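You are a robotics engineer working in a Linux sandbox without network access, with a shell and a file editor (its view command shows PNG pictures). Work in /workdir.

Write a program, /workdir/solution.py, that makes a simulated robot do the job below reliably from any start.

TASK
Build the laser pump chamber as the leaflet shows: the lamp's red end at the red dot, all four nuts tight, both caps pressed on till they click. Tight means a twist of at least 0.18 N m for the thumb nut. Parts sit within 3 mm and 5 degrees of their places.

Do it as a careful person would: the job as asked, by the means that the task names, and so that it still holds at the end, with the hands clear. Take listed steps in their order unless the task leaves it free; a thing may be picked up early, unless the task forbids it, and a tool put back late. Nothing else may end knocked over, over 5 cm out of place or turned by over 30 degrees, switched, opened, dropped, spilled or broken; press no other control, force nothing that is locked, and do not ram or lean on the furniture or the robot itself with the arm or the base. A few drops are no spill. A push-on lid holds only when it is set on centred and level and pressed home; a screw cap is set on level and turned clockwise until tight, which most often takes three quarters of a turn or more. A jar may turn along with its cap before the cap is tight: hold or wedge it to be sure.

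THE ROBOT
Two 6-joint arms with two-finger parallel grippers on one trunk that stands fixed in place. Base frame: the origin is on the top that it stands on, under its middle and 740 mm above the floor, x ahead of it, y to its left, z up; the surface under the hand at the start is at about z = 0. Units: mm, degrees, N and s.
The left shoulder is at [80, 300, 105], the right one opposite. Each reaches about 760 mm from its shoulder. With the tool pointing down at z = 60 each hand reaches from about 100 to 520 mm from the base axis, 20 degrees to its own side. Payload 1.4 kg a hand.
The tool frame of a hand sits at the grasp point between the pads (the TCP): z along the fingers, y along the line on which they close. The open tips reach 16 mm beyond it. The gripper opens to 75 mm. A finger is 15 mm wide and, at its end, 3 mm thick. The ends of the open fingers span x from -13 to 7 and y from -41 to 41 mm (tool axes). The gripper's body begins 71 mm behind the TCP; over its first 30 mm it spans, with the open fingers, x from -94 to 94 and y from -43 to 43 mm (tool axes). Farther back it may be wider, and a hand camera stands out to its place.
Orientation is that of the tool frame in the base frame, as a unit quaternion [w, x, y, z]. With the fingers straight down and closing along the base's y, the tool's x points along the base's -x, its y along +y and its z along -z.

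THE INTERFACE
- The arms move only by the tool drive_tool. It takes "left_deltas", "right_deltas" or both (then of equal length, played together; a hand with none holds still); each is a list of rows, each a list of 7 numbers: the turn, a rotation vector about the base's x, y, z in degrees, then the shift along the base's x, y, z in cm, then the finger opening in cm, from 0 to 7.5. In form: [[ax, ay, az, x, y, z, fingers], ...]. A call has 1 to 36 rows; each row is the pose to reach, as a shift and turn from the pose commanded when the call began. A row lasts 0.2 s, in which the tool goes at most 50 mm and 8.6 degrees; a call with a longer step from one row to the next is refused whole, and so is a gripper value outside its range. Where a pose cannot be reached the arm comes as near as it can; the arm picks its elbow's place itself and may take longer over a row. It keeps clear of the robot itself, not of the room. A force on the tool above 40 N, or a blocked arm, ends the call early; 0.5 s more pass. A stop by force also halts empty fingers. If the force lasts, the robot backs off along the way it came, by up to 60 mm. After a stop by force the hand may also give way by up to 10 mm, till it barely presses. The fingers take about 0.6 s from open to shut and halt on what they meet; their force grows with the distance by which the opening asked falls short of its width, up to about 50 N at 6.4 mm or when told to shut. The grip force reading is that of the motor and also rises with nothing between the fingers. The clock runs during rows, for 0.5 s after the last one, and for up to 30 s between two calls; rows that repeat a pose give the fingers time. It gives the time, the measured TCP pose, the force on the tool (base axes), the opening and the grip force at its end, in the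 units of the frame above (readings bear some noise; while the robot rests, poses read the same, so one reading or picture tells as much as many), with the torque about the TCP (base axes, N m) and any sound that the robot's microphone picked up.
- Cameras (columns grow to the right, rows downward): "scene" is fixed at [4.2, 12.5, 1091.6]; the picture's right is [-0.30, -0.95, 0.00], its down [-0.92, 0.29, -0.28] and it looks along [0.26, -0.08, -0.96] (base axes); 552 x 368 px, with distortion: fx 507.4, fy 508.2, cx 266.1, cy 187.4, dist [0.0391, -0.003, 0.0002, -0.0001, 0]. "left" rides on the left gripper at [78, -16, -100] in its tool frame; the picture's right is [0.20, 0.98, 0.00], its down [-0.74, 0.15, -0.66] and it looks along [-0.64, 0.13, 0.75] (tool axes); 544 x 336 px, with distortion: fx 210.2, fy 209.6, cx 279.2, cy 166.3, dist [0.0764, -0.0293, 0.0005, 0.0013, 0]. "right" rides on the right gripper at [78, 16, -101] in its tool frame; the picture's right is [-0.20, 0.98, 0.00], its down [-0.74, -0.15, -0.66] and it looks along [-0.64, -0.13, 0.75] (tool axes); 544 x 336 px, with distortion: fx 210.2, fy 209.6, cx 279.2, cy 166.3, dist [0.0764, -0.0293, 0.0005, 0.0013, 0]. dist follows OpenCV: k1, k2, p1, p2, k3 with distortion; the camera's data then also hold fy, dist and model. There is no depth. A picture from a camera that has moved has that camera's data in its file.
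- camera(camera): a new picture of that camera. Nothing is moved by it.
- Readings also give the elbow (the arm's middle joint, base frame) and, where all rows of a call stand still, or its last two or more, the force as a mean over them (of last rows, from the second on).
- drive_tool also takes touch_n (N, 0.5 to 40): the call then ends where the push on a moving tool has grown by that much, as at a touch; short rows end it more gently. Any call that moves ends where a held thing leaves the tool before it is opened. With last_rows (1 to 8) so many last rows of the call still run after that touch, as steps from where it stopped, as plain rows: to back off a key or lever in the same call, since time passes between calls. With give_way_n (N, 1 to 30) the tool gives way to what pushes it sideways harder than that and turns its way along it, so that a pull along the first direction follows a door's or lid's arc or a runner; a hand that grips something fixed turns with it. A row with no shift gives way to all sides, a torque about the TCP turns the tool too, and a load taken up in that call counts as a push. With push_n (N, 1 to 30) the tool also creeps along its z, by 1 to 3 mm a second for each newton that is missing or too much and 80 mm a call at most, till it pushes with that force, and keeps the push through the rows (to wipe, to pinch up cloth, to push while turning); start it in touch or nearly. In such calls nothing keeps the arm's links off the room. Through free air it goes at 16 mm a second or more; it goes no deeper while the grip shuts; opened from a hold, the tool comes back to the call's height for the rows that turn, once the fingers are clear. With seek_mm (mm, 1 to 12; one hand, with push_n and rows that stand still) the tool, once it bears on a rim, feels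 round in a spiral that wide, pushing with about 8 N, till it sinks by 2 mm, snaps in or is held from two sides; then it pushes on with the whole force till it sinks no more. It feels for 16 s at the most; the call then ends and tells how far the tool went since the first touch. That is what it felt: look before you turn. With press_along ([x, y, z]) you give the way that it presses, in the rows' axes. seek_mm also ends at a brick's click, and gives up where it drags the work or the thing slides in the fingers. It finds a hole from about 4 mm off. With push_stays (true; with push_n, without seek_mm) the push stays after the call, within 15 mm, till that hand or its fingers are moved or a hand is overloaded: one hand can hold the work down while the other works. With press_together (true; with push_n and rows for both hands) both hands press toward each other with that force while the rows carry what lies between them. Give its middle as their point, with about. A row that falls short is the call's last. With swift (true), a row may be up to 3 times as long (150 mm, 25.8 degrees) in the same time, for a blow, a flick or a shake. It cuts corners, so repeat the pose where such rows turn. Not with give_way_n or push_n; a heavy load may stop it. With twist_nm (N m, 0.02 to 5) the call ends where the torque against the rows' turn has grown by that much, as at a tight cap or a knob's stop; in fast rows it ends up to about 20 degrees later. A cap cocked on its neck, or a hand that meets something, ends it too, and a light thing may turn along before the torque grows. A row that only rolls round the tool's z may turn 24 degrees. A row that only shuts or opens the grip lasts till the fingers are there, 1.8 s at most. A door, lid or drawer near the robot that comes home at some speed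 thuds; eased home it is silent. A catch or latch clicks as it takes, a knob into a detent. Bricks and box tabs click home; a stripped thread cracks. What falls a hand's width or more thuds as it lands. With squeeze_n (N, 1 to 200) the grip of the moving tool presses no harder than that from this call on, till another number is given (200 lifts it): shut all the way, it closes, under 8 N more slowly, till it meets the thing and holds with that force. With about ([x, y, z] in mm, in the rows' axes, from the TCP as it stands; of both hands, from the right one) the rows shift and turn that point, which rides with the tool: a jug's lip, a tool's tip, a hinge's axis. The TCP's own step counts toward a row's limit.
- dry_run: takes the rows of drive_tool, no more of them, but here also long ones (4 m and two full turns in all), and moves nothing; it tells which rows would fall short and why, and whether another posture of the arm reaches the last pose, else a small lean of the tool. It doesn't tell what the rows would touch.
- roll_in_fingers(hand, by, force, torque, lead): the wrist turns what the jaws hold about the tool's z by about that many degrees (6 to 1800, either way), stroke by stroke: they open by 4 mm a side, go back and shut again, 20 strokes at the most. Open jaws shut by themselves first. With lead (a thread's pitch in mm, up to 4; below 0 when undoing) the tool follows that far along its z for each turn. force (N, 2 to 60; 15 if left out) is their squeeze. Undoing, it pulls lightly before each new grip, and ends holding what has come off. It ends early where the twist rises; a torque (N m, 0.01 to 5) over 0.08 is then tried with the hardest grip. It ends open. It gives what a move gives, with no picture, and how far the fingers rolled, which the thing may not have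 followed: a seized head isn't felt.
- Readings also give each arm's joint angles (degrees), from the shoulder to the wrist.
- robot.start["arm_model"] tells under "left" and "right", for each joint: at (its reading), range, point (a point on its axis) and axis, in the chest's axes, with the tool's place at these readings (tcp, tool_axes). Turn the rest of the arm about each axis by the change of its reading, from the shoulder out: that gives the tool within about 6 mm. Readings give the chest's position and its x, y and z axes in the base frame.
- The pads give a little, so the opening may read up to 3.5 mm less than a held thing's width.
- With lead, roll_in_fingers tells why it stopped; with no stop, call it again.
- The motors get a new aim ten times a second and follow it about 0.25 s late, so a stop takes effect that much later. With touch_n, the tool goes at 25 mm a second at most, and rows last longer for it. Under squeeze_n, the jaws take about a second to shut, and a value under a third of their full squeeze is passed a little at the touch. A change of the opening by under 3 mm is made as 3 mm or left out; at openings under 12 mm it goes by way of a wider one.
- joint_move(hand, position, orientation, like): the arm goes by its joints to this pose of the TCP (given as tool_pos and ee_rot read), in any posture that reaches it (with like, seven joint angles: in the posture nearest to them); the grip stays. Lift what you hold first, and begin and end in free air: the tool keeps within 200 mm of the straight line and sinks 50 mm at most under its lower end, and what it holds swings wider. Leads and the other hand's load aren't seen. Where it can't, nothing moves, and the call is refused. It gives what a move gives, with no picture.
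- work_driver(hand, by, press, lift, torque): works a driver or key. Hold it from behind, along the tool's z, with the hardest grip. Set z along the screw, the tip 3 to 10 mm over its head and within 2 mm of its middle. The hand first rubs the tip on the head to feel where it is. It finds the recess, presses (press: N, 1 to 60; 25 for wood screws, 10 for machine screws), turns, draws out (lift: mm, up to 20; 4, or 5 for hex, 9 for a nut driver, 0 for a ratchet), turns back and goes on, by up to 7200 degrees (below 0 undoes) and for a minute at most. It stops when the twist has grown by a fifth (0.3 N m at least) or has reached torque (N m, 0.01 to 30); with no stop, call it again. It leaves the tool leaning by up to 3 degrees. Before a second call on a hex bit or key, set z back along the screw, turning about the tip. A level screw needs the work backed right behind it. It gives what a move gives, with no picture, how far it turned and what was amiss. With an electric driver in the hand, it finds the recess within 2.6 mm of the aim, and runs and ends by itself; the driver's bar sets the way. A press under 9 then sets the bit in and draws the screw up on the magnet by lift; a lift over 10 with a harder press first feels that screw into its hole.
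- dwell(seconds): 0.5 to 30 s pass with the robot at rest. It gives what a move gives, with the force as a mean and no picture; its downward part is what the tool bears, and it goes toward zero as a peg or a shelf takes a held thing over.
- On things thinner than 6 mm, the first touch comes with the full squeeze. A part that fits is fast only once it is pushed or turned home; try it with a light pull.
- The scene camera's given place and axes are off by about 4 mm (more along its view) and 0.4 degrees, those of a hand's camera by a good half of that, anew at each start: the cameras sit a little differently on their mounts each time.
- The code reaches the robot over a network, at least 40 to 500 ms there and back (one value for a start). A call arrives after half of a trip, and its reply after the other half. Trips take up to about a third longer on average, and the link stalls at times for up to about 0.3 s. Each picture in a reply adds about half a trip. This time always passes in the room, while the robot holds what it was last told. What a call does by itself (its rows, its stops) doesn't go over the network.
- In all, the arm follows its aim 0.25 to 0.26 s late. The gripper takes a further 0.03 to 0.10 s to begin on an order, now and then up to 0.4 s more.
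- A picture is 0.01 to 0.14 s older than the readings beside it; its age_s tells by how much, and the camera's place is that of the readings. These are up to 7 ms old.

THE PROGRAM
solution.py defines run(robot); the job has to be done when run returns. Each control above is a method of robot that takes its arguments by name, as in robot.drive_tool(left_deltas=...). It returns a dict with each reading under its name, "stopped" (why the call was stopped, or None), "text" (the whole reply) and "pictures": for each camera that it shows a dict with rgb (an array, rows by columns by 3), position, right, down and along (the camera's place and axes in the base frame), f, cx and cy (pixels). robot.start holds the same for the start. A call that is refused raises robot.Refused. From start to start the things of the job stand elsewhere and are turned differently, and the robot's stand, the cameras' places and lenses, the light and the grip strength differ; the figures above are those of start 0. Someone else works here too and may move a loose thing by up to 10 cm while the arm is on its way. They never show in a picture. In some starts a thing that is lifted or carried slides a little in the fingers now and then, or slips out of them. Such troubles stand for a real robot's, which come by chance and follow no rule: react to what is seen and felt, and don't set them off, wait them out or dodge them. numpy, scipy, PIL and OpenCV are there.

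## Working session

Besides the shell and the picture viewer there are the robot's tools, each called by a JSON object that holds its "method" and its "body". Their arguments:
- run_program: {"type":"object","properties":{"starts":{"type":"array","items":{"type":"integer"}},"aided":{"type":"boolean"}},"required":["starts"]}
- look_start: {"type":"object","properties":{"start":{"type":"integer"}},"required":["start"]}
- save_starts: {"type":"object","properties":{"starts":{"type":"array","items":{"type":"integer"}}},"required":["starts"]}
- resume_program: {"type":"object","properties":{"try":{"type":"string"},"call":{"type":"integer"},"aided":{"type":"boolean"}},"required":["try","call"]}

Start 0 reads:
clock: 0.0
left_tool_pos: [398.3, 296.5, 104.6]
left_ee_rot: [-0.005, 0.0, 1.0, -0.003]
left_contact_force: [0.4, 0.3, 0.0]
left_moment: [0.01, -0.02, -0.01]
left_finger_gap: 75.0
left_grip_force: 0.0
left_joint angles: [0.4, 25.2, 0.0, 78.5, 76.9, 89.7, 0.4]
left_elbow: [192.1, 299.1, 344.0]
right_tool_pos: [396.8, -296.8, 121.9]
right_ee_rot: [-0.012, 0.0, 1.0, 0.002]
right_contact_force: [-0.2, -0.5, 0.5]
right_moment: [0.02, 0.0, 0.01]
right_finger_gap: 75.0
right_grip_force: 0.1
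right_joint angles: [0.4, 25.8, 0.0, 73.8, 81.8, 89.8, 0.4]
right_elbow: [195.1, -298.9, 342.9]
chest position: [0.1, 0.0, 104.9]
chest axes: [[1.0, 0.0, 0.0], [0.0, 1.0, 0.0], [0.0, 0.0, 1.0]]
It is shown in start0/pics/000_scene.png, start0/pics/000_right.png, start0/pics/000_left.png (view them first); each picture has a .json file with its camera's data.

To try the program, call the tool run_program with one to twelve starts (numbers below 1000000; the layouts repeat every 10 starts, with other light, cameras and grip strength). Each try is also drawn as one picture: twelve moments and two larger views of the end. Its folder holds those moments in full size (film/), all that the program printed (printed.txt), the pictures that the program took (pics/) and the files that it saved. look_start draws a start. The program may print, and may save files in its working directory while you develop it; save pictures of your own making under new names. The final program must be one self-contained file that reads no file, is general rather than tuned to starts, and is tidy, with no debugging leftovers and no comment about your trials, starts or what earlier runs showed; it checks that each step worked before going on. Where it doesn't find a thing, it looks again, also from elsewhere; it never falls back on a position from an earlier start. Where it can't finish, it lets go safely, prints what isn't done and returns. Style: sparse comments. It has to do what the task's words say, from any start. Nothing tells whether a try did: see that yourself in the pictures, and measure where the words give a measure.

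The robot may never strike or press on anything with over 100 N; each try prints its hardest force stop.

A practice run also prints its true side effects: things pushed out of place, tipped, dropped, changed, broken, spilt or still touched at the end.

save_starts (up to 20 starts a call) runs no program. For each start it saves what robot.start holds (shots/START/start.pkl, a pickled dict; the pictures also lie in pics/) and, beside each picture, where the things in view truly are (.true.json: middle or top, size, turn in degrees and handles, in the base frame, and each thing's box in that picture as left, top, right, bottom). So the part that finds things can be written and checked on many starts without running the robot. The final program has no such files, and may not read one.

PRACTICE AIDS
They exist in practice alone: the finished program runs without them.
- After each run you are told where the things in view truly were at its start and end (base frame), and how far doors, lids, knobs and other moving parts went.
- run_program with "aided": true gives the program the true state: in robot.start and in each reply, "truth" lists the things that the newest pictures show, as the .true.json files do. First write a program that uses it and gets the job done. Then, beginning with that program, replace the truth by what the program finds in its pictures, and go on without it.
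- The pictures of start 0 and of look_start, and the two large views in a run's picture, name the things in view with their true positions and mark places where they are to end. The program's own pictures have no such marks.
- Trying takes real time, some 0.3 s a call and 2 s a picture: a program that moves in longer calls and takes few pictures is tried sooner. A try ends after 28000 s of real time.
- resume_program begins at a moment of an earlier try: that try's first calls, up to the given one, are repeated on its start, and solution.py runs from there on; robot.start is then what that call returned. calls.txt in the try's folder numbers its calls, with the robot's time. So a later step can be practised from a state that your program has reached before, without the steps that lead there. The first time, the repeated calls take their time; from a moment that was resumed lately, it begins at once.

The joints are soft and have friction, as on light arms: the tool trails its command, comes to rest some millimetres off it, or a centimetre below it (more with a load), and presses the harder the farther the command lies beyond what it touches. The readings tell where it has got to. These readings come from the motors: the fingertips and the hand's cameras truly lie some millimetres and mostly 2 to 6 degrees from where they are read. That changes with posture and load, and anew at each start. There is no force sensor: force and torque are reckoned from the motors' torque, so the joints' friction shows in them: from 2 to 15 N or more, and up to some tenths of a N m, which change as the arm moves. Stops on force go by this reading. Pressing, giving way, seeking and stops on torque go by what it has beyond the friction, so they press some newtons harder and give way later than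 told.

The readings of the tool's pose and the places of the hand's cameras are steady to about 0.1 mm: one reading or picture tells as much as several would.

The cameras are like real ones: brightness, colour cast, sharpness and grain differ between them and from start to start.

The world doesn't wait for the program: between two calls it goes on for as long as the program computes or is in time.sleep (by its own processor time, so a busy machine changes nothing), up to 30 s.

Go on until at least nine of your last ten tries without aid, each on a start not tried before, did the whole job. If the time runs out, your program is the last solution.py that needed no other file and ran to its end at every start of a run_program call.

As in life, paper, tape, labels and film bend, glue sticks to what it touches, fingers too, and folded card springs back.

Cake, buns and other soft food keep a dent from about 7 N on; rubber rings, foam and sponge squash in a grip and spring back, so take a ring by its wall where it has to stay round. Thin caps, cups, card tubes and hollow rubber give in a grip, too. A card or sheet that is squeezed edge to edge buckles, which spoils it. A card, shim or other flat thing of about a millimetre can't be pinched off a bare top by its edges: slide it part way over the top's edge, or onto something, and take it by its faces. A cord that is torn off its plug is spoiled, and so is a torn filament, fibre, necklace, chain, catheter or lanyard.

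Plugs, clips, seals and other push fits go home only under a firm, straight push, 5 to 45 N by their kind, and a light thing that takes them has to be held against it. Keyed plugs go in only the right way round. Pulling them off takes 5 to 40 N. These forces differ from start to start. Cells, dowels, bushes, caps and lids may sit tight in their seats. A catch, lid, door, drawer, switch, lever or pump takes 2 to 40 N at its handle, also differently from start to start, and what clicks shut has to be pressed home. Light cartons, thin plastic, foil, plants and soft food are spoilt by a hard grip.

```bash
cd /workdir; ls -laR . | head -50; cat start0/pics/*.json; nproc; free -g; python3 -V; pip list 2>/dev/null
```

```text
.:
total 16
drwxr-xr-x  4 agent agent 4096 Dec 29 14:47 .
drwxr-xr-x 22 root  root  4096 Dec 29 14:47 ..
drwxr-xr-x  2 agent agent 4096 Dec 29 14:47 pics
drwxr-xr-x  3 agent agent 4096 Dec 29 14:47 start0

./pics:
total 8
drwxr-xr-x 2 agent agent 4096 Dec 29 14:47 .
drwxr-xr-x 4 agent agent 4096 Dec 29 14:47 ..

./start0:
total 12
drwxr-xr-x 3 agent agent 4096 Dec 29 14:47 .
drwxr-xr-x 4 agent agent 4096 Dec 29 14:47 ..
drwxr-xr-x 2 agent agent 4096 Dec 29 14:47 pics

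./start0/pics:
total 796
drwxr-xr-x 2 agent agent   4096 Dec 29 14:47 .
drwxr-xr-x 3 agent agent   4096 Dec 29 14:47 ..
-rw-r--r-- 1 agent agent    273 Jan  1  1970 000_left.json
-rw-r--r-- 1 agent agent 279031 Jan  1  1970 000_left.png
-rw-r--r-- 1 agent agent    275 Jan  1  1970 000_right.json
-rw-r--r-- 1 agent agent 205607 Jan  1  1970 000_right.png
-rw-r--r-- 1 agent agent    271 Jan  1  1970 000_scene.json
-rw-r--r-- 1 agent agent 299352 Jan  1  1970 000_scene.png
{"position": [322.5, 280.3, 206.7], "right": [-0.2011, 0.9796, -0.0028], "down": [0.7461, 0.1549, 0.6476], "along": [0.6348, 0.1281, -0.762], "f": 210.2, "cx": 279.2, "cy": 166.3, "fy": 209.6, "dist": [0.0764, -0.0293, 0.0005, 0.0013, 0], "model": "radial", "age_s": 0.101}{"position": [321.0, -281.4, 223.3], "right": [0.2049, 0.9787, -0.0029], "down": [0.7548, -0.1562, 0.637], "along": [0.6231, -0.1328, -0.7708], "f": 210.2, "cx": 279.2, "cy": 166.3, "fy": 209.6, "dist": [0.0764, -0.0293, 0.0005, 0.0013, 0], "model": "radial", "age_s": 0.094}{"position": [4.2, 12.5, 1091.6], "right": [-0.2972, -0.9548, 0.0], "down": [-0.918, 0.2858, -0.2751], "along": [0.2627, -0.0818, -0.9614], "f": 507.4, "cx": 266.1, "cy": 187.4, "fy": 508.2, "dist": [0.0391, -0.003, 0.0002, -0.0001, 0], "model": "radial", "age_s": 0.102}2
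               total        used        free      shared  buff/cache   available
Mem:               3           0           3           0           0           3
Swap:              0           0           0
Python 3.13.15
```

View /workdir/start0/pics/000_scene.png

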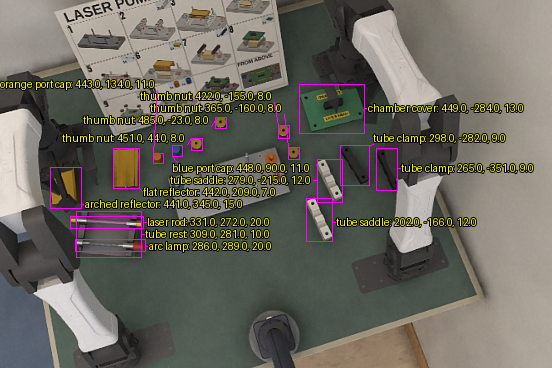

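View /workdir/start0/pics/000_right.png

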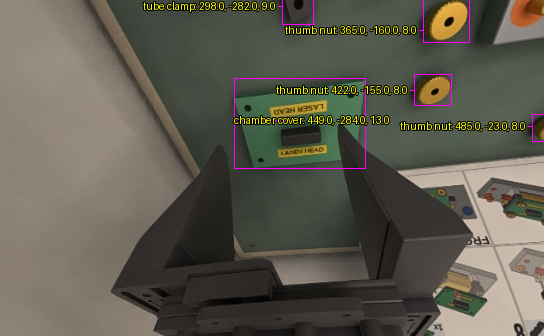

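View /workdir/start0/pics/000_left.png

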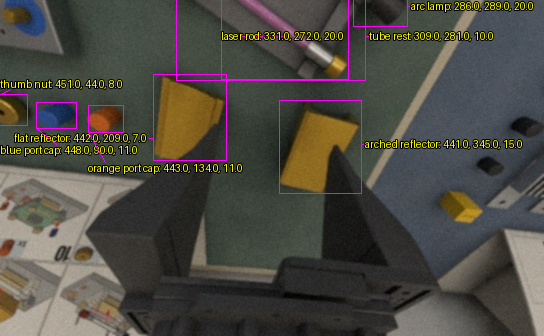

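{"method": "save_starts", "body": {"starts": [0,1,2,3,4,5,6,7,8,9,10,11,12,13,14,15,16,17,18,19]}}

```text
shots/0: start.pkl, pics/000_scene.true.json, pics/000_right.true.json, pics/000_left.true.json
shots/1: start.pkl, pics/000_scene.true.json, pics/000_right.true.json, pics/000_left.true.json
shots/2: start.pkl, pics/000_scene.true.json, pics/000_right.true.json, pics/000_left.true.json
shots/3: start.pkl, pics/000_scene.true.json, pics/000_right.true.json, pics/000_left.true.json
shots/4: start.pkl, pics/000_scene.true.json, pics/000_right.true.json, pics/000_left.true.json
shots/5: start.pkl, pics/000_scene.true.json, pics/000_right.true.json, pics/000_left.true.json
shots/6: start.pkl, pics/000_scene.true.json, pics/000_right.true.json, pics/000_left.true.json
shots/7: start.pkl, pics/000_scene.true.json, pics/000_right.true.json, pics/000_left.true.json
shots/8: start.pkl, pics/000_scene.true.json, pics/000_right.true.json, pics/000_left.true.json
shots/9: start.pkl, pics/000_scene.true.json, pics/000_right.true.json, pics/000_left.true.json
shots/10: start.pkl, pics/000_scene.true.json, pics/000_right.true.json, pics/000_left.true.json
shots/11: start.pkl, pics/000_scene.true.json, pics/000_right.true.json, pics/000_left.true.json
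shots/12: start.pkl, pics/000_scene.true.json, pics/000_right.true.json, pics/000_left.true.json
shots/13: start.pkl, pics/000_scene.true.json, pics/000_right.true.json, pics/000_left.true.json
shots/14: start.pkl, pics/000_scene.true.json, pics/000_right.true.json, pics/000_left.true.json
shots/15: start.pkl, pics/000_scene.true.json, pics/000_right.true.json, pics/000_left.true.json
shots/16: start.pkl, pics/000_scene.true.json, pics/000_right.true.json, pics/000_left.true.json
shots/17: start.pkl, pics/000_scene.true.json, pics/000_right.true.json, pics/000_left.true.json
shots/18: start.pkl, pics/000_scene.true.json, pics/000_right.true.json, pics/000_left.true.json
shots/19: start.pkl, pics/000_scene.true.json, pics/000_right.true.json, pics/000_left.true.json
```

```bash
cd /workdir; ls -la shots/0 shots/0/pics; cat shots/0/pics/000_scene.true.json; python3 -c "
import pickle
s=pickle.load(open('shots/0/start.pkl','rb'))
for k,v in s.items():
    if k=='pictures':
        for c,p in v.items(): print(c,{a:(b if a!='rgb' else b.shape) for a,b in p.items()})
    else: print(k,':',v)
"; python3 -c "
import numpy,scipy,cv2,PIL;print(numpy.__version__,scipy.__version__,cv2.__version__,PIL.__version__)"; python3 -c "import matplotlib" ; python3 -c "import torch"; python3 -c "import sklearn"; which gcc g++ cc
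```

```text
shots/0:
total 1684
drwxr-xr-x  3 agent agent    4096 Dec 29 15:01 .
drwxr-xr-x 22 agent agent    4096 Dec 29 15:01 ..
drwxr-xr-x  2 agent agent    4096 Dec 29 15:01 pics
-rw-r--r--  1 agent agent 1711082 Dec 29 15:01 start.pkl

shots/0/pics:
total 808
drwxr-xr-x 2 agent agent   4096 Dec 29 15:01 .
drwxr-xr-x 3 agent agent   4096 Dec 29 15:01 ..
-rw-r--r-- 1 agent agent    273 Jan  1  1970 000_left.json
-rw-r--r-- 1 agent agent 287523 Jan  1  1970 000_left.png
-rw-r--r-- 1 agent agent   2448 Jan  1  1970 000_left.true.json
-rw-r--r-- 1 agent agent    275 Jan  1  1970 000_right.json
-rw-r--r-- 1 agent agent 209206 Jan  1  1970 000_right.png
-rw-r--r-- 1 agent agent   2366 Jan  1  1970 000_right.true.json
-rw-r--r-- 1 agent agent    271 Jan  1  1970 000_scene.json
-rw-r--r-- 1 agent agent 288122 Jan  1  1970 000_scene.png
-rw-r--r-- 1 agent agent   2684 Jan  1  1970 000_scene.true.json
{"time_s": 0.0, "things": [{"name": "tube saddle", "centre": [202.0, -166.0, 12.0], "size": [18.0, 92.0, 24.0], "yaw": -84.0, "tilt": 0, "foot_top_z": [0.0, 24.0], "box": [306, 198, 332, 241]}, {"name": "tube clamp", "centre": [298.0, -282.0, 9.0], "size": [18.0, 92.0, 18.0], "yaw": -78.0, "tilt": 0, "foot_top_z": [0.0, 18.0], "box": [340, 145, 369, 185]}, {"name": "tube saddle", "centre": [279.0, -215.0, 12.0], "size": [18.0, 92.0, 24.0], "yaw": -84.0, "tilt": 0, "foot_top_z": [0.0, 24.0], "box": [317, 159, 342, 202]}, {"name": "tube clamp", "centre": [265.0, -351.0, 9.0], "size": [18.0, 92.0, 18.0], "yaw": -87.0, "tilt": 0, "foot_top_z": [0.0, 18.0], "box": [376, 148, 397, 190]}, {"name": "flat reflector", "centre": [442.0, 209.0, 7.0], "size": [88.0, 54.0, 14.0], "yaw": -14.0, "tilt": 0, "foot_top_z": [0.0, 14.0], "box": [113, 148, 139, 188]}, {"name": "arched reflector", "centre":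 [441.0, 345.0, 15.0], "size": [88.0, 54.0, 30.0], "yaw": -6.0, "tilt": 0, "foot_top_z": [0.0, 31.0], "box": [50, 167, 81, 208]}, {"name": "laser rod", "centre": [331.0, 272.0, 20.0], "size": [152.0, 17.0, 17.0], "yaw": -111.0, "tilt": 5, "foot_top_z": [11.0, 29.0], "box": [70, 216, 143, 228]}, {"name": "arc lamp", "centre": [286.0, 289.0, 20.0], "size": [172.0, 17.0, 17.0], "yaw": -111.0, "tilt": 6, "foot_top_z": [11.0, 29.0], "box": [75, 239, 145, 251]}, {"name": "chamber cover", "centre": [449.0, -284.0, 13.0], "size": [132.0, 96.0, 26.0], "yaw": -91.0, "tilt": 0, "foot_top_z": [0.0, 26.0], "box": [299, 84, 364, 133]}, {"name": "thumb nut", "centre": [451.0, 44.0, 8.0], "size": [26.0, 26.0, 15.0], "yaw": -65.0, "tilt": 0, "foot_top_z": [0.0, 15.0], "box": [191, 138, 202, 150]}, {"name": "thumb nut", "centre": [485.0, -23.0, 8.0], "size": [26.0, 26.0, 15.0], "yaw": -90.0, "tilt": 0, "foot_top_z": [0.0, 15.0], "box": [215, 117, 226, 128]}, {"name": "thumb nut", "centre": [365.0, -160.0, 8.0], "size": [26.0, 26.0, 15.0], "yaw": -78.0, "tilt": 0, "foot_top_z": [0.0, 15.0], "box": [288, 147, 299, 159]}, {"name": "thumb nut", "centre": [422.0, -155.0, 8.0], "size": [26.0, 26.0, 15.0], "yaw": -119.0, "tilt": 0, "foot_top_z": [0.0, 15.0], "box": [278, 125, 289, 138]}, {"name": "blue port cap", "centre": [448.0, 90.0, 11.0], "size": [18.0, 18.0, 22.0], "yaw": -98.0, "tilt": 0, "foot_top_z": [0.0, 22.0], "box": [172, 145, 182, 156]}, {"name": "orange port cap", "centre": [443.0, 134.0, 11.0], "size": [18.0, 18.0, 22.0], "yaw": -112.0, "tilt": 0, "foot_top_z": [0.0, 22.0], "box": [153, 153, 163, 163]}, {"name": "tube rest", "centre": [309.0, 281.0, 10.0], "size": [130.0, 90.0, 20.0], "yaw": -111.0, "tilt": 0, "foot_top_z": [0.0, 20.0], "box": [76, 211, 141, 257]}]}stopped : None
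text : clock: 0.0
left_tool_pos: [398.3, 296.5, 104.6]
left_ee_rot: [-0.005, 0.0, 1.0, -0.003]
left_contact_force: [0.4, 0.3, 0.0]
left_moment: [0.01, -0.02, -0.01]
left_finger_gap: 75.0
left_grip_force: 0.0
left_joint angles: [0.4, 25.2, 0.0, 78.5, 76.9, 89.7, 0.4]
left_elbow: [192.1, 299.1, 344.0]
right_tool_pos: [396.8, -296.8, 121.9]
right_ee_rot: [-0.012, 0.0, 1.0, 0.002]
right_contact_force: [-0.2, -0.5, 0.5]
right_moment: [0.02, 0.0, 0.01]
right_finger_gap: 75.0
right_grip_force: 0.1
right_joint angles: [0.4, 25.8, 0.0, 73.8, 81.8, 89.8, 0.4]
right_elbow: [195.1, -298.9, 342.9]
chest position: [0.1, 0.0, 104.9]
chest axes: [[1.0, 0.0, 0.0], [0.0, 1.0, 0.0], [0.0, 0.0, 1.0]]
clock : 0.0
left_tool_pos : [398.3, 296.5, 104.6]
left_ee_rot : [-0.005, 0.0, 1.0, -0.003]
left_contact_force : [0.4, 0.3, 0.0]
left_moment : [0.01, -0.02, -0.01]
left_finger_gap : 75.0
left_grip_force : 0.0
left_joint angles : [0.4, 25.2, 0.0, 78.5, 76.9, 89.7, 0.4]
left_elbow : [192.1, 299.1, 344.0]
right_tool_pos : [396.8, -296.8, 121.9]
right_ee_rot : [-0.012, 0.0, 1.0, 0.002]
right_contact_force : [-0.2, -0.5, 0.5]
right_moment : [0.02, 0.0, 0.01]
right_finger_gap : 75.0
right_grip_force : 0.1
right_joint angles : [0.4, 25.8, 0.0, 73.8, 81.8, 89.8, 0.4]
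right_elbow : [195.1, -298.9, 342.9]
chest position : [0.1, 0.0, 104.9]
chest axes : [[1.0, 0.0, 0.0], [0.0, 1.0, 0.0], [0.0, 0.0, 1.0]]
scene {'position': array([   4.2,   12.5, 1091.6]), 'right': array([-0.2972, -0.9548,  0.    ]), 'down': array([-0.918 ,  0.2858, -0.2751]), 'along': array([ 0.2627, -0.0818, -0.9614]), 'f': 507.4, 'cx': 266.1, 'cy': 187.4, 'fy': 508.2, 'dist': array([ 0.0391, -0.003 ,  0.0002, -0.0001,  0.    ]), 'model': 'radial', 'age_s': 0.102, 'rgb': (368, 552, 3)}
right {'position': array([ 321. , -281.4,  223.3]), 'right': array([ 0.2049,  0.9787, -0.0029]), 'down': array([ 0.7548, -0.1562,  0.637 ]), 'along': array([ 0.6231, -0.1328, -0.7708]), 'f': 210.2, 'cx': 279.2, 'cy': 166.3, 'fy': 209.6, 'dist': array([ 0.0764, -0.0293,  0.0005,  0.0013,  0.    ]), 'model': 'radial', 'age_s': 0.094, 'rgb': (336, 544, 3)}
left {'position': array([322.5, 280.3, 206.7]), 'right': array([-0.2011,  0.9796, -0.0028]), 'down': array([0.7461, 0.1549, 0.6476]), 'along': array([ 0.6348,  0.1281, -0.762 ]), 'f': 210.2, 'cx': 279.2, 'cy': 166.3, 'fy': 209.6, 'dist': array([ 0.0764, -0.0293,  0.0005,  0.0013,  0.    ]), 'model': 'radial', 'age_s': 0.101, 'rgb': (336, 544, 3)}
arm_model : {'left': {'at': [0.41, 25.2, 0.0, 78.46, 76.92, 89.74, 0.38], 'range': [[-148.0, 173.0], [-88.0, 118.0], [0.0, 0.0], [2.0, 175.0], [-88.0, 88.0], [2.0, 178.0], [-118.0, 118.0]], 'point': [[60.0, 300.0, -40.9], [80.0, 299.8, 0.0], [80.0, 299.8, 0.0], [192.4, 299.0, 238.9], [444.6, 297.3, 239.4], [483.4, 297.0, 165.0], [443.5, 297.1, 130.1]], 'axis': [[0.0, 0.0, -1.0], [0.0071, 1.0, 0.0], [0.0, 0.0, 0.0], [0.0071, 1.0, 0.0], [0.0071, 1.0, 0.0], [0.9999, -0.0071, -0.01], [0.0101, 0.0044, 0.9999]], 'slides': [False, False, False, False, False, False, False], 'tcp': [398.2, 296.6, -0.5], 'tool_axes':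 [[-1.0, 0.0004, 0.0101], [0.0003, 1.0, -0.0044], [-0.0101, -0.0044, -0.9999]]}, 'right': {'at': [0.39, 25.84, 0.0, 73.76, 81.8, 89.82, 0.43], 'range': [[-148.0, 173.0], [-88.0, 118.0], [0.0, 0.0], [2.0, 175.0], [-88.0, 88.0], [2.0, 178.0], [-118.0, 118.0]], 'point': [[60.0, -300.0, -40.9], [80.0, -299.8, 0.0], [80.0, -299.8, 0.0], [195.1, -299.1, 237.6], [446.6, -297.3, 255.9], [484.3, -297.1, 181.0], [444.0, -297.3, 146.7]], 'axis': [[0.0, 0.0, 1.0], [-0.0068, 1.0, 0.0], [0.0, 0.0, 0.0], [-0.0068, 1.0, 0.0], [-0.0068, 1.0, 0.0], [-0.9997, -0.0068, 0.0244], [-0.0244, 0.0031, -0.9997]], 'slides': [False, False, False, False, False, False, False], 'tcp': [396.8, -296.8, 16.8], 'tool_axes': [[-0.9997, 0.0007, 0.0244], [0.0008, 1.0, 0.003], [-0.0244, 0.0031, -0.9997]]}}
2.3.5 1.16.1 4.12.0 12.3.0Traceback (most recent call last):
  File "<string>", line 1, in <module>
    import matplotlib
ModuleNotFoundError: No module named 'matplotlib'
Traceback (most recent call last):
  File "<string>", line 1, in <module>
    import torch
ModuleNotFoundError: No module named 'torch'
Traceback (most recent call last):
  File "<string>", line 1, in <module>
    import sklearn
ModuleNotFoundError: No module named 'sklearn'
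which: no gcc in (/usr/local/sbin:/usr/local/bin:/usr/sbin:/usr/bin:/sbin:/bin)
which: no g++ in (/usr/local/sbin:/usr/local/bin:/usr/sbin:/usr/bin:/sbin:/bin)
which: no cc in (/usr/local/sbin:/usr/local/bin:/usr/sbin:/usr/bin:/sbin:/bin)
```

```bash
cd /workdir; mkdir -p v; python3 -c "
import cv2,numpy as np
im=cv2.imread('shots/0/pics/000_scene.png')
cv2.imwrite('v/a.png',cv2.resize(im,None,fx=3,fy=3,interpolation=cv2.INTER_CUBIC))
ims=[cv2.imread(f'shots/{i}/pics/000_scene.png') for i in range(1,10)]
cv2.imwrite('v/b.png',np.vstack([np.hstack(ims[i*3:i*3+3]) for i in range(3)]))
"
```

```text
(no output)
```

View /workdir/v/a.png

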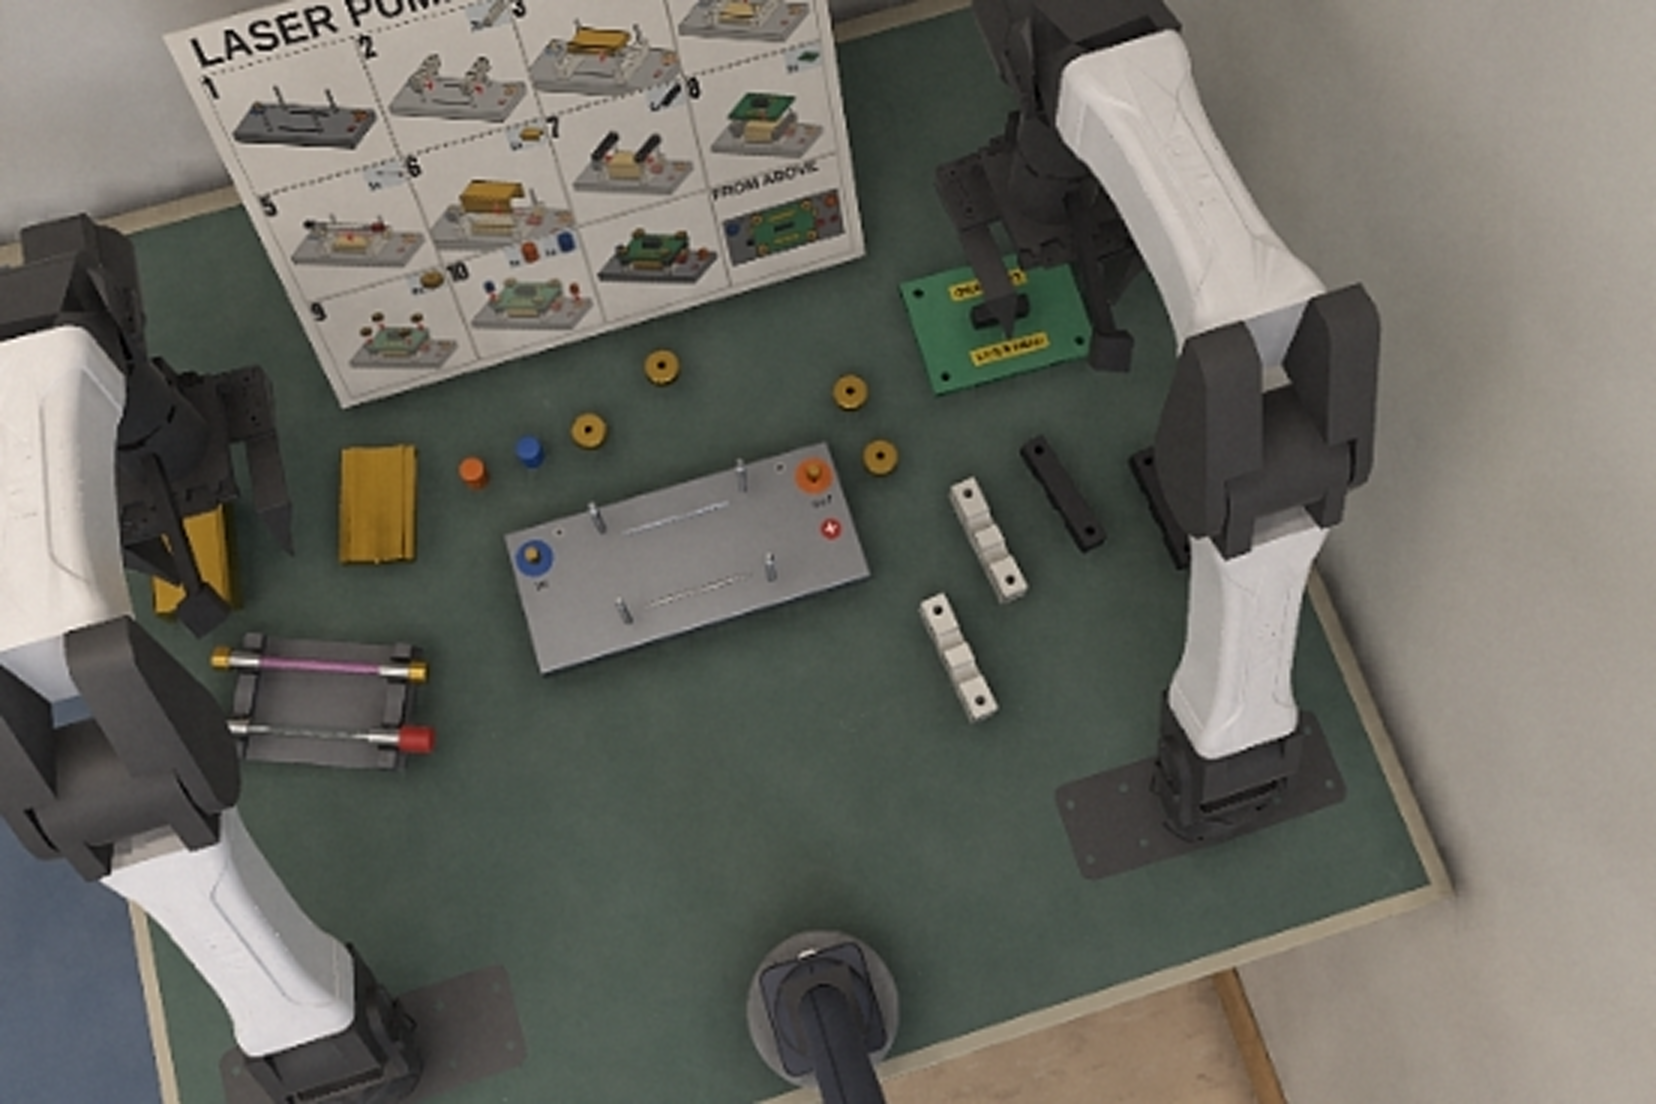

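View /workdir/v/b.png

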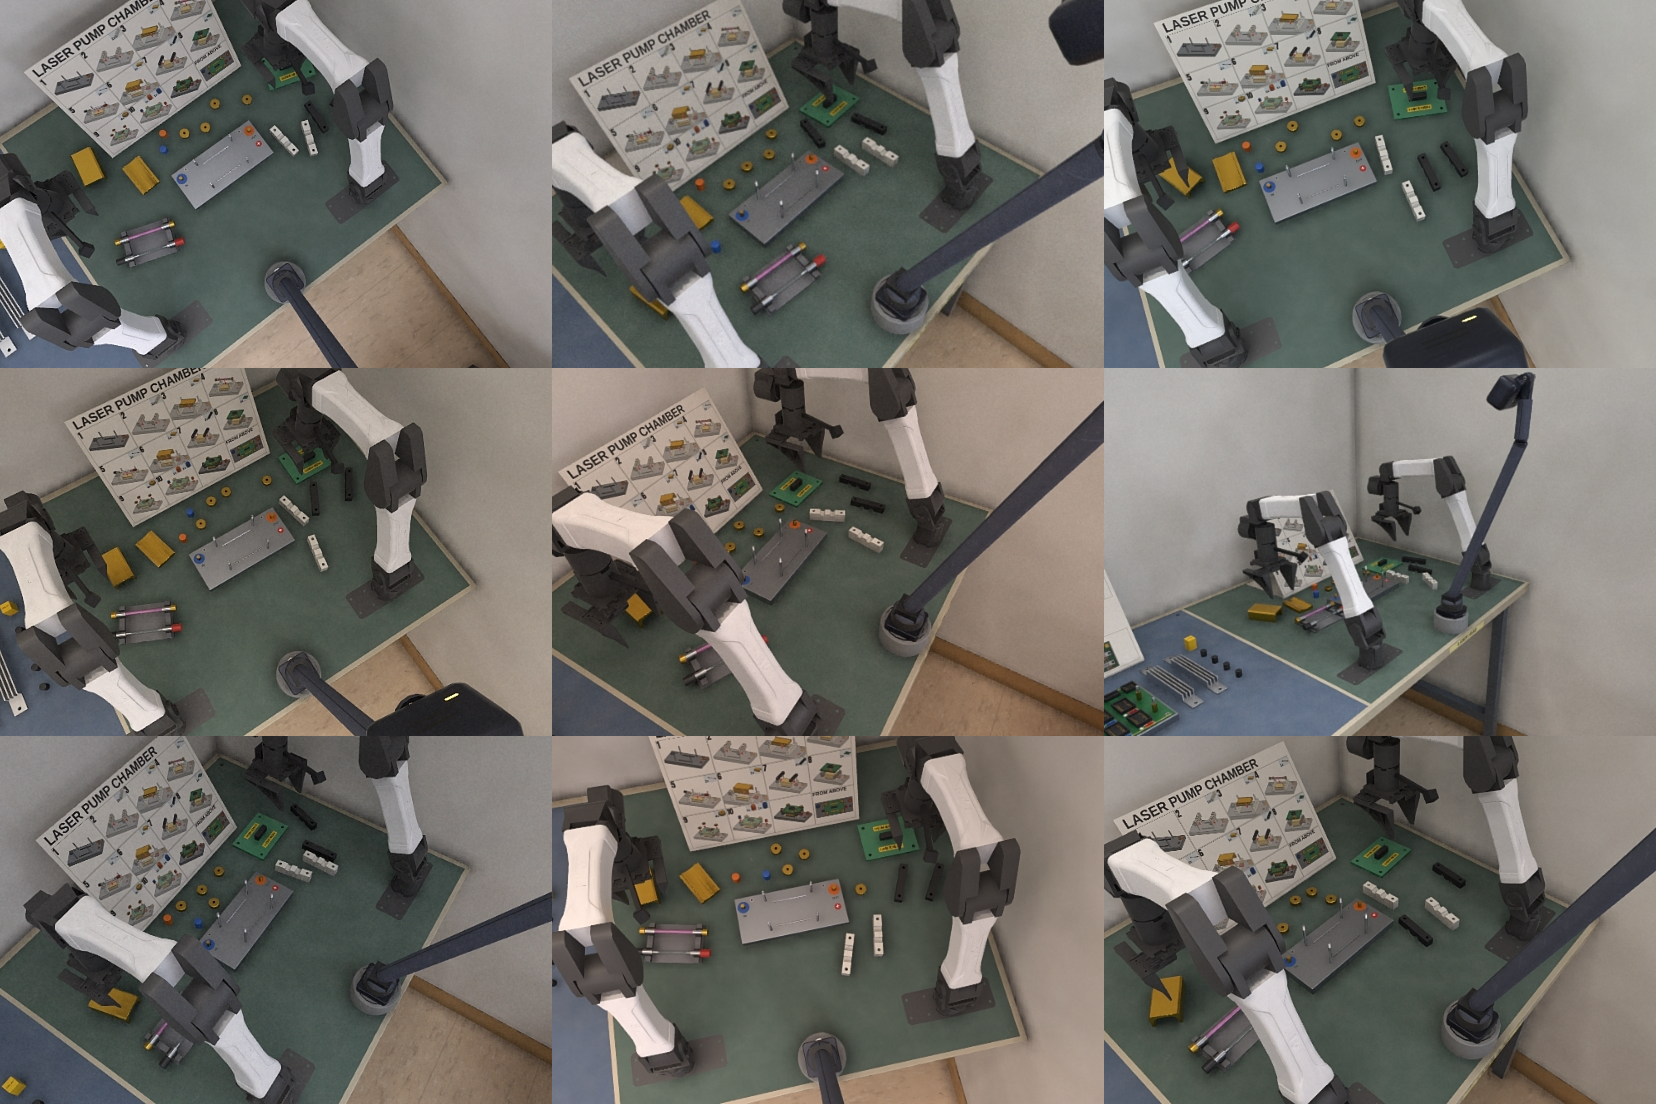

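```bash
cd /workdir; python3 -c "
import json,pickle
for i in range(20):
    T={}
    for c in ['scene','left','right']:
        for t in json.load(open(f'shots/{i}/pics/000_{c}.true.json'))['things']:
            T[(t['name'],tuple(t['centre']))]=t
    s=pickle.load(open(f'shots/{i}/start.pkl','rb'))
    print('---',i,s['left_tool_pos'],s['right_tool_pos'],s['chest position'],s['pictures']['scene']['position'],s['pictures']['scene']['f'],s['pictures']['left']['f'],s['pictures']['left']['rgb'].shape)
    if i<11:
        print('; '.join(f\"{k[0]} {int(k[1][0])},{int(k[1][1])} y{int(T[k]['yaw'])}\" for k in sorted(T)))
"; cat shots/0/pics/000_left.true.json
```

```text
--- 0 [398.3, 296.5, 104.6] [396.8, -296.8, 121.9] [0.1, 0.0, 104.9] [   4.2   12.5 1091.6] 507.4 210.2 (336, 544, 3)
arc lamp 286,289 y-111; arched reflector 441,345 y-6; blue port cap 448,90 y-98; chamber cover 449,-284 y-91; flat reflector 442,209 y-14; laser rod 331,272 y-111; orange port cap 443,134 y-112; thumb nut 365,-160 y-78; thumb nut 422,-155 y-119; thumb nut 451,44 y-65; thumb nut 485,-23 y-90; tube clamp 265,-351 y-87; tube clamp 298,-282 y-78; tube rest 309,281 y-111; tube saddle 202,-166 y-84; tube saddle 279,-215 y-84
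--- 1 [393.1, 296.5, 117.9] [395.2, -296.6, 122.5] [-0.1, -0.1, 105.2] [  93.6   -9.1 1083.7] 420.3 210.2 (336, 544, 3)
arc lamp 259,224 y-108; arched reflector 530,231 y-9; blue port cap 456,51 y-84; chamber cover 449,-347 y-106; flat reflector 437,137 y3; laser rod 304,209 y-108; orange port cap 492,27 y-101; thumb nut 437,-205 y-104; thumb nut 440,-71 y-102; thumb nut 460,-18 y-95; thumb nut 478,-129 y-79; tube clamp 258,-400 y-68; tube clamp 289,-325 y-94; tube rest 282,216 y-108; tube saddle 254,-273 y-111; tube saddle 288,-216 y-84
--- 2 [393.8, 296.7, 117.5] [396.5, -296.7, 121.8] [-0.1, 0.1, 104.9] [-171.7  410.3  882.7] 507.4 210.2 (336, 544, 3)
arc lamp 179,105 y-97; arched reflector 348,282 y7; blue port cap 351,141 y-69; chamber cover 464,-337 y-87; flat reflector 454,124 y-1; laser rod 227,99 y-97; orange port cap 499,59 y-110; push knob 383,500 y-90; thumb nut 452,-108 y-124; thumb nut 452,15 y-70; thumb nut 462,-47 y-96; thumb nut 495,-159 y-70; tube clamp 344,-345 y-82; tube clamp 425,-228 y-107; tube saddle 264,-285 y-90; tube saddle 297,-221 y-92
--- 3 [398.1, 296.7, 117.2] [397.2, -296.5, 121.9] [0.2, -0.1, 105.1] [ -92.    64.4 1078.2] 494.2 210.2 (336, 544, 3)
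arc lamp 283,283 y-74; arched reflector 467,283 y29; blue port cap 421,112 y-103; chamber cover 444,-307 y-104; flat reflector 440,180 y0; laser rod 329,296 y-74; orange port cap 484,122 y-94; thumb nut 428,-85 y-79; thumb nut 441,-150 y-81; thumb nut 452,48 y-88; thumb nut 492,3 y-103; tube clamp 254,-247 y-91; tube clamp 260,-315 y-84; tube rest 307,290 y-74; tube saddle 203,-182 y-92; tube saddle 335,-167 y-99
--- 4 [396.9, 296.5, 118.1] [392.6, -296.6, 124.0] [0.1, -0.0, 105.1] [ -23.5   94.  1027.9] 425.8 210.2 (336, 544, 3)
arc lamp 272,253 y-115; arched reflector 450,241 y1; blue port cap 490,15 y-76; chamber cover 463,-335 y-90; flat reflector 450,139 y15; laser rod 315,233 y-115; orange port cap 436,65 y-104; thumb nut 447,7 y-75; thumb nut 465,-206 y-115; thumb nut 490,-48 y-117; thumb nut 493,-95 y-80; tube clamp 339,-387 y-125; tube clamp 353,-285 y-119; tube rest 294,242 y-115; tube saddle 221,-204 y-102; tube saddle 351,-218 y-78
--- 5 [397.3, 296.5, 117.1] [396.5, -296.7, 121.8] [0.0, -0.0, 104.9] [-108.3  529.8  773.6] 440.8 210.2 (336, 544, 3)
arc lamp 270,235 y-117; arched reflector 517,225 y-10; blue port cap 454,69 y-120; chamber cover 451,-302 y-93; flat reflector 436,147 y0; laser rod 313,214 y-117; orange port cap 503,57 y-94; thumb nut 432,-95 y-75; thumb nut 440,-201 y-117; thumb nut 462,-17 y-118; thumb nut 491,-91 y-106; tube clamp 242,-333 y-83; tube clamp 318,-404 y-88; tube rest 292,224 y-117; tube saddle 187,-206 y-98; tube saddle 314,-238 y-65
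--- 6 [397.4, 296.2, 111.6] [396.5, -296.7, 121.7] [-0.1, -0.0, 105.2] [-656.7 1175.6  743.1] 507.4 210.2 (336, 544, 3)
arc lamp 301,217 y-93; arched reflector 473,306 y25; blue port cap 449,110 y-83; chamber cover 437,-233 y-89; flat reflector 446,197 y-6; laser rod 349,215 y-93; orange port cap 491,75 y-79; thumb nut 434,-134 y-99; thumb nut 450,51 y-85; thumb nut 467,-2 y-56; thumb nut 477,-83 y-68; tube clamp 295,-278 y-85; tube clamp 367,-342 y-71; tube rest 325,216 y-93; tube saddle 210,-212 y-124; tube saddle 320,-170 y-93
--- 7 [395.8, 296.8, 117.2] [397.5, -296.6, 122.4] [-0.0, 0.1, 105.1] [-2.000e-01  4.271e+02  9.208e+02] 450.4 210.2 (336, 544, 3)
arc lamp 278,286 y-90; arched reflector 447,324 y13; blue port cap 421,71 y-97; chamber cover 449,-236 y-88; flat reflector 420,181 y-24; laser rod 326,286 y-90; orange port cap 486,103 y-81; thumb nut 423,6 y-92; thumb nut 469,-77 y-97; thumb nut 471,-9 y-124; thumb nut 484,56 y-69; tube clamp 291,-273 y-88; tube clamp 385,-353 y-110; tube rest 303,286 y-90; tube saddle 268,-238 y-90; tube saddle 312,-180 y-81
--- 8 [396.8, 296.7, 117.3] [396.7, -296.9, 122.2] [-0.1, 0.1, 105.2] [  -8.6    9.5 1073.2] 479.3 210.2 (336, 544, 3)
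arc lamp 292,281 y-104; arched reflector 461,327 y5; blue port cap 434,41 y-105; chamber cover 471,-267 y-90; flat reflector 449,198 y28; laser rod 339,270 y-104; orange port cap 442,112 y-99; thumb nut 353,-170 y-58; thumb nut 437,-11 y-92; thumb nut 468,-58 y-82; thumb nut 496,6 y-105; tube clamp 335,-345 y-122; tube clamp 349,-267 y-113; tube rest 316,275 y-104; tube saddle 206,-105 y-109; tube saddle 235,-182 y-101
--- 9 [395.9, 296.6, 117.4] [397.6, -296.6, 122.0] [0.0, 0.1, 105.1] [-188.7  492.3  808.5] 505.6 210.2 (336, 544, 3)
arc lamp 299,277 y-86; arched reflector 468,321 y-38; blue port cap 353,164 y-92; chamber cover 455,-291 y-85; flat reflector 459,193 y-31; laser rod 347,280 y-86; orange port cap 496,120 y-96; thumb nut 434,-87 y-70; thumb nut 449,48 y-121; thumb nut 486,-76 y-105; thumb nut 493,-30 y-87; tube clamp 229,-139 y-101; tube clamp 281,-339 y-97; tube rest 324,279 y-86; tube saddle 215,-216 y-102; tube saddle 357,-171 y-89
--- 10 [398.4, 296.4, 104.5] [397.3, -296.8, 121.6] [-0.0, -0.1, 105.0] [ -44.2  118.6 1067.9] 451.4 210.2 (336, 544, 3)
arc lamp 286,289 y-111; arched reflector 441,345 y-6; blue port cap 448,90 y-98; chamber cover 449,-284 y-91; flat reflector 442,209 y-14; laser rod 331,272 y-111; orange port cap 443,134 y-112; thumb nut 365,-160 y-78; thumb nut 422,-155 y-119; thumb nut 451,44 y-65; thumb nut 485,-23 y-90; tube clamp 265,-351 y-87; tube clamp 298,-282 y-78; tube rest 309,281 y-111; tube saddle 202,-166 y-84; tube saddle 279,-215 y-84
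--- 11 [393.1, 296.6, 117.9] [395.8, -296.8, 122.5] [0.1, -0.2, 105.0] [-50.4 373.1 920.6] 507.4 210.2 (336, 544, 3)
--- 12 [393.6, 296.7, 117.8] [396.2, -297.0, 122.2] [-0.0, 0.1, 105.0] [ -84.4   85.5 1050.2] 456.3 210.2 (336, 544, 3)
--- 13 [398.3, 296.7, 117.4] [396.8, -296.4, 121.8] [0.1, -0.2, 105.0] [-128.1  646.8 1252.2] 507.4 210.2 (336, 544, 3)
--- 14 [397.2, 296.5, 118.4] [392.8, -296.7, 124.4] [0.0, -0.2, 104.8] [-142.2  395.   850.1] 434.7 210.2 (336, 544, 3)
--- 15 [397.6, 296.4, 117.0] [396.9, -296.6, 121.9] [-0.1, 0.1, 105.0] [  38.1   27.1 1060.9] 429.4 210.2 (336, 544, 3)
--- 16 [397.7, 296.3, 111.3] [397.0, -296.4, 121.8] [-0.0, 0.0, 105.3] [ 108.   -43.9 1040. ] 507.4 210.2 (336, 544, 3)
--- 17 [396.1, 296.5, 117.0] [397.0, -296.4, 122.2] [0.1, -0.1, 105.0] [ 49.9 463.6 916.4] 421.1 210.2 (336, 544, 3)
--- 18 [396.7, 296.7, 117.3] [396.7, -296.4, 122.3] [-0.1, 0.0, 104.9] [  34.7  132.7 1073.9] 438.9 210.2 (336, 544, 3)
--- 19 [395.6, 296.4, 117.3] [397.4, -296.4, 122.0] [0.1, -0.1, 105.0] [-118.6  732.2 1148.2] 507.4 210.2 (336, 544, 3)
{"time_s": 0.0, "things": [{"name": "tube saddle", "centre": [202.0, -166.0, 12.0], "size": [18.0, 92.0, 24.0], "yaw": -84.0, "tilt": 0, "foot_top_z": [0.0, 24.0]}, {"name": "tube clamp", "centre": [298.0, -282.0, 9.0], "size": [18.0, 92.0, 18.0], "yaw": -78.0, "tilt": 0, "foot_top_z": [0.0, 18.0]}, {"name": "tube saddle", "centre": [279.0, -215.0, 12.0], "size": [18.0, 92.0, 24.0], "yaw": -84.0, "tilt": 0, "foot_top_z": [0.0, 24.0]}, {"name": "tube clamp", "centre": [265.0, -351.0, 9.0], "size": [18.0, 92.0, 18.0], "yaw": -87.0, "tilt": 0, "foot_top_z": [0.0, 18.0]}, {"name": "flat reflector", "centre": [442.0, 209.0, 7.0], "size": [88.0, 54.0, 14.0], "yaw": -14.0, "tilt": 0, "foot_top_z": [0.0, 14.0], "box": [153, 74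, 226, 160]}, {"name": "arched reflector", "centre": [441.0, 345.0, 15.0], "size": [88.0, 54.0, 30.0], "yaw": -6.0, "tilt": 0, "foot_top_z": [0.0, 31.0], "box": [279, 100, 361, 193]}, {"name": "laser rod", "centre": [331.0, 272.0, 20.0], "size": [152.0, 17.0, 17.0], "yaw": -111.0, "tilt": 5, "foot_top_z": [11.0, 29.0], "box": [221, -10, 348, 79]}, {"name": "arc lamp", "centre": [286.0, 289.0, 20.0], "size": [172.0, 17.0, 17.0], "yaw": -111.0, "tilt": 6, "foot_top_z": [11.0, 29.0], "box": [353, -11, 407, 26]}, {"name": "chamber cover", "centre": [449.0, -284.0, 13.0], "size": [132.0, 96.0, 26.0], "yaw": -91.0, "tilt": 0, "foot_top_z": [0.0, 26.0]}, {"name": "thumb nut", "centre": [451.0, 44.0, 8.0], "size": [26.0, 26.0, 15.0], "yaw": -65.0, "tilt": 0, "foot_top_z": [0.0, 15.0], "box": [-9, 94, 27, 125]}, {"name": "thumb nut", "centre": [485.0, -23.0, 8.0], "size": [26.0, 26.0, 15.0], "yaw": -90.0, "tilt": 0, "foot_top_z": [0.0, 15.0]}, {"name": "thumb nut", "centre": [365.0, -160.0, 8.0], "size": [26.0, 26.0, 15.0], "yaw": -78.0, "tilt": 0, "foot_top_z": [0.0, 15.0]}, {"name": "thumb nut", "centre": [422.0, -155.0, 8.0], "size": [26.0, 26.0, 15.0], "yaw": -119.0, "tilt": 0, "foot_top_z": [0.0, 15.0]}, {"name": "blue port cap", "centre": [448.0, 90.0, 11.0], "size": [18.0, 18.0, 22.0], "yaw": -98.0, "tilt": 0, "foot_top_z": [0.0, 22.0], "box": [36, 102, 76, 128]}, {"name": "orange port cap", "centre": [443.0, 134.0, 11.0], "size": [18.0, 18.0, 22.0], "yaw": -112.0, "tilt": 0, "foot_top_z": [0.0, 22.0], "box": [88, 105, 123, 132]}, {"name": "tube rest", "centre": [309.0, 281.0, 10.0], "size": [130.0, 90.0, 20.0], "yaw": -111.0, "tilt": 0, "foot_top_z": [0.0, 20.0], "box": [176, -10, 365, 80]}]}
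```

{"method": "look_start", "body": {"start": 3}}

```text
clock: 0.0
left_tool_pos: [398.1, 296.7, 117.2]
left_ee_rot: [-0.004, 0.0, 1.0, -0.002]
left_contact_force: [0.1, -1.0, -0.5]
left_moment: [0.01, -0.01, 0.0]
left_finger_gap: 75.0
left_grip_force: 0.0
left_joint angles: [0.4, 25.3, 0.0, 75.4, 79.9, 89.8, 0.4]
left_elbow: [193.1, 299.1, 343.8]
right_tool_pos: [397.2, -296.5, 121.9]
right_ee_rot: [-0.012, 0.0, 1.0, 0.002]
right_contact_force: [0.2, -0.1, -1.2]
right_moment: [0.0, 0.03, -0.01]
right_finger_gap: 75.0
right_grip_force: 0.1
right_joint angles: [0.4, 25.9, 0.0, 73.6, 81.9, 89.7, 0.4]
right_elbow: [195.0, -299.1, 342.0]
chest position: [0.2, -0.1, 105.1]
chest axes: [[1.0, 0.0, 0.0], [0.0, 1.0, 0.0], [0.0, 0.0, 1.0]]
pictures: runs/002_start3/pics/000_scene.png, runs/002_start3/pics/000_right.png, runs/002_start3/pics/000_left.png
```

View /workdir/runs/002_start3/pics/000_scene.png

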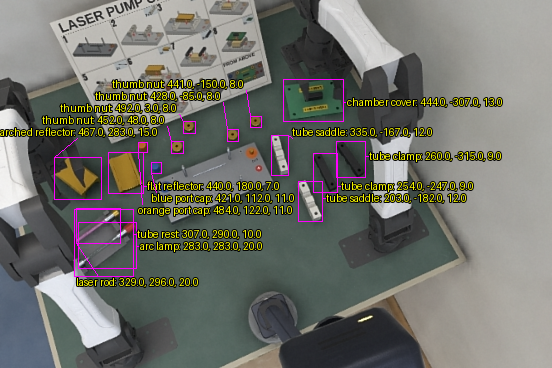

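```bash
cd /workdir; cat > geo.py <<'E'
import numpy as np, cv2, json, pickle
def K(p): return np.array([[p['f'],0,p['cx']],[0,p['fy'],p['cy']],[0,0,1.]])
def Rc(p): return np.array([p['right'],p['down'],p['along']],float).T
def ray(p,uv):
    n=cv2.undistortPoints(np.array(uv,float).reshape(-1,1,2),K(p),np.array(p['dist'],float)).reshape(-1,2)
    return np.c_[n,np.ones(len(n))]@Rc(p).T
def onz(p,uv,z):
    d=ray(p,uv); o=np.array(p['position'],float)
    return o+d*((z-o[2])/d[:,2])[:,None]
def proj(p,X):
    Xc=(np.array(X,float).reshape(-1,3)-p['position'])@Rc(p)
    return cv2.projectPoints(Xc,np.zeros(3),np.zeros(3),K(p),np.array(p['dist'],float))[0].reshape(-1,2)
def ortho(p,img,x0,x1,y0,y1,z,s):
    xs=x1-np.arange(int((x1-x0)*s))/s; ys=y1-np.arange(int((y1-y0)*s))/s
    X,Y=np.meshgrid(xs,ys,indexing='ij')
    uv=proj(p,np.c_[X.ravel(),Y.ravel(),np.full(X.size,z)]).reshape(*X.shape,2).astype(np.float32)
    return cv2.remap(img,uv[...,0],uv[...,1],cv2.INTER_CUBIC)
E
python3 -c "
from geo import *
o=[]
for i in [0,1,2,3,4,15,16,17,8,9]:
    s=pickle.load(open(f'shots/{i}/start.pkl','rb'));p=s['pictures']['scene']
    o.append(ortho(p,p['rgb'][...,::-1].copy(),100,600,-450,450,10,0.6))
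o+= [o[0]*0]*2
cv2.imwrite('v/a.png',np.vstack([np.hstack(o[i*3:i*3+3]) for i in range(4)]))
s=pickle.load(open(f'shots/0/start.pkl','rb'));p=s['pictures']['scene']
print(onz(p,np.array([[345,407],[865,255]])/3,0))
print(onz(p,np.array([[504,537],[826,442],[871,575],[541,672]])/3,10))
print(onz(p,np.array([[535,557],[814,476],[831,528],[602,530],[742,488],[627,620],[770,578]])/3,10))
"
```

```text
[[ 523.36836281  214.15640633    0.        ]
 [ 527.54507033 -205.65824903    0.        ]]
[[ 383.13405694  123.05142571   10.        ]
 [ 383.62672153 -127.57461957   10.        ]
 [ 274.45801347 -127.78931125   10.        ]
 [ 276.31305755  122.64534991   10.        ]]
[[ 361.3823485   105.0440427    10.        ]
 [ 360.4460162  -110.77720987   10.        ]
 [ 317.74125315 -110.60487645   10.        ]
 [ 366.82393516   52.35340492   10.        ]
 [ 367.42444105  -56.40966879   10.        ]
 [ 295.06704741   53.02448156   10.        ]
 [ 294.39718843  -56.02191555   10.        ]]
```

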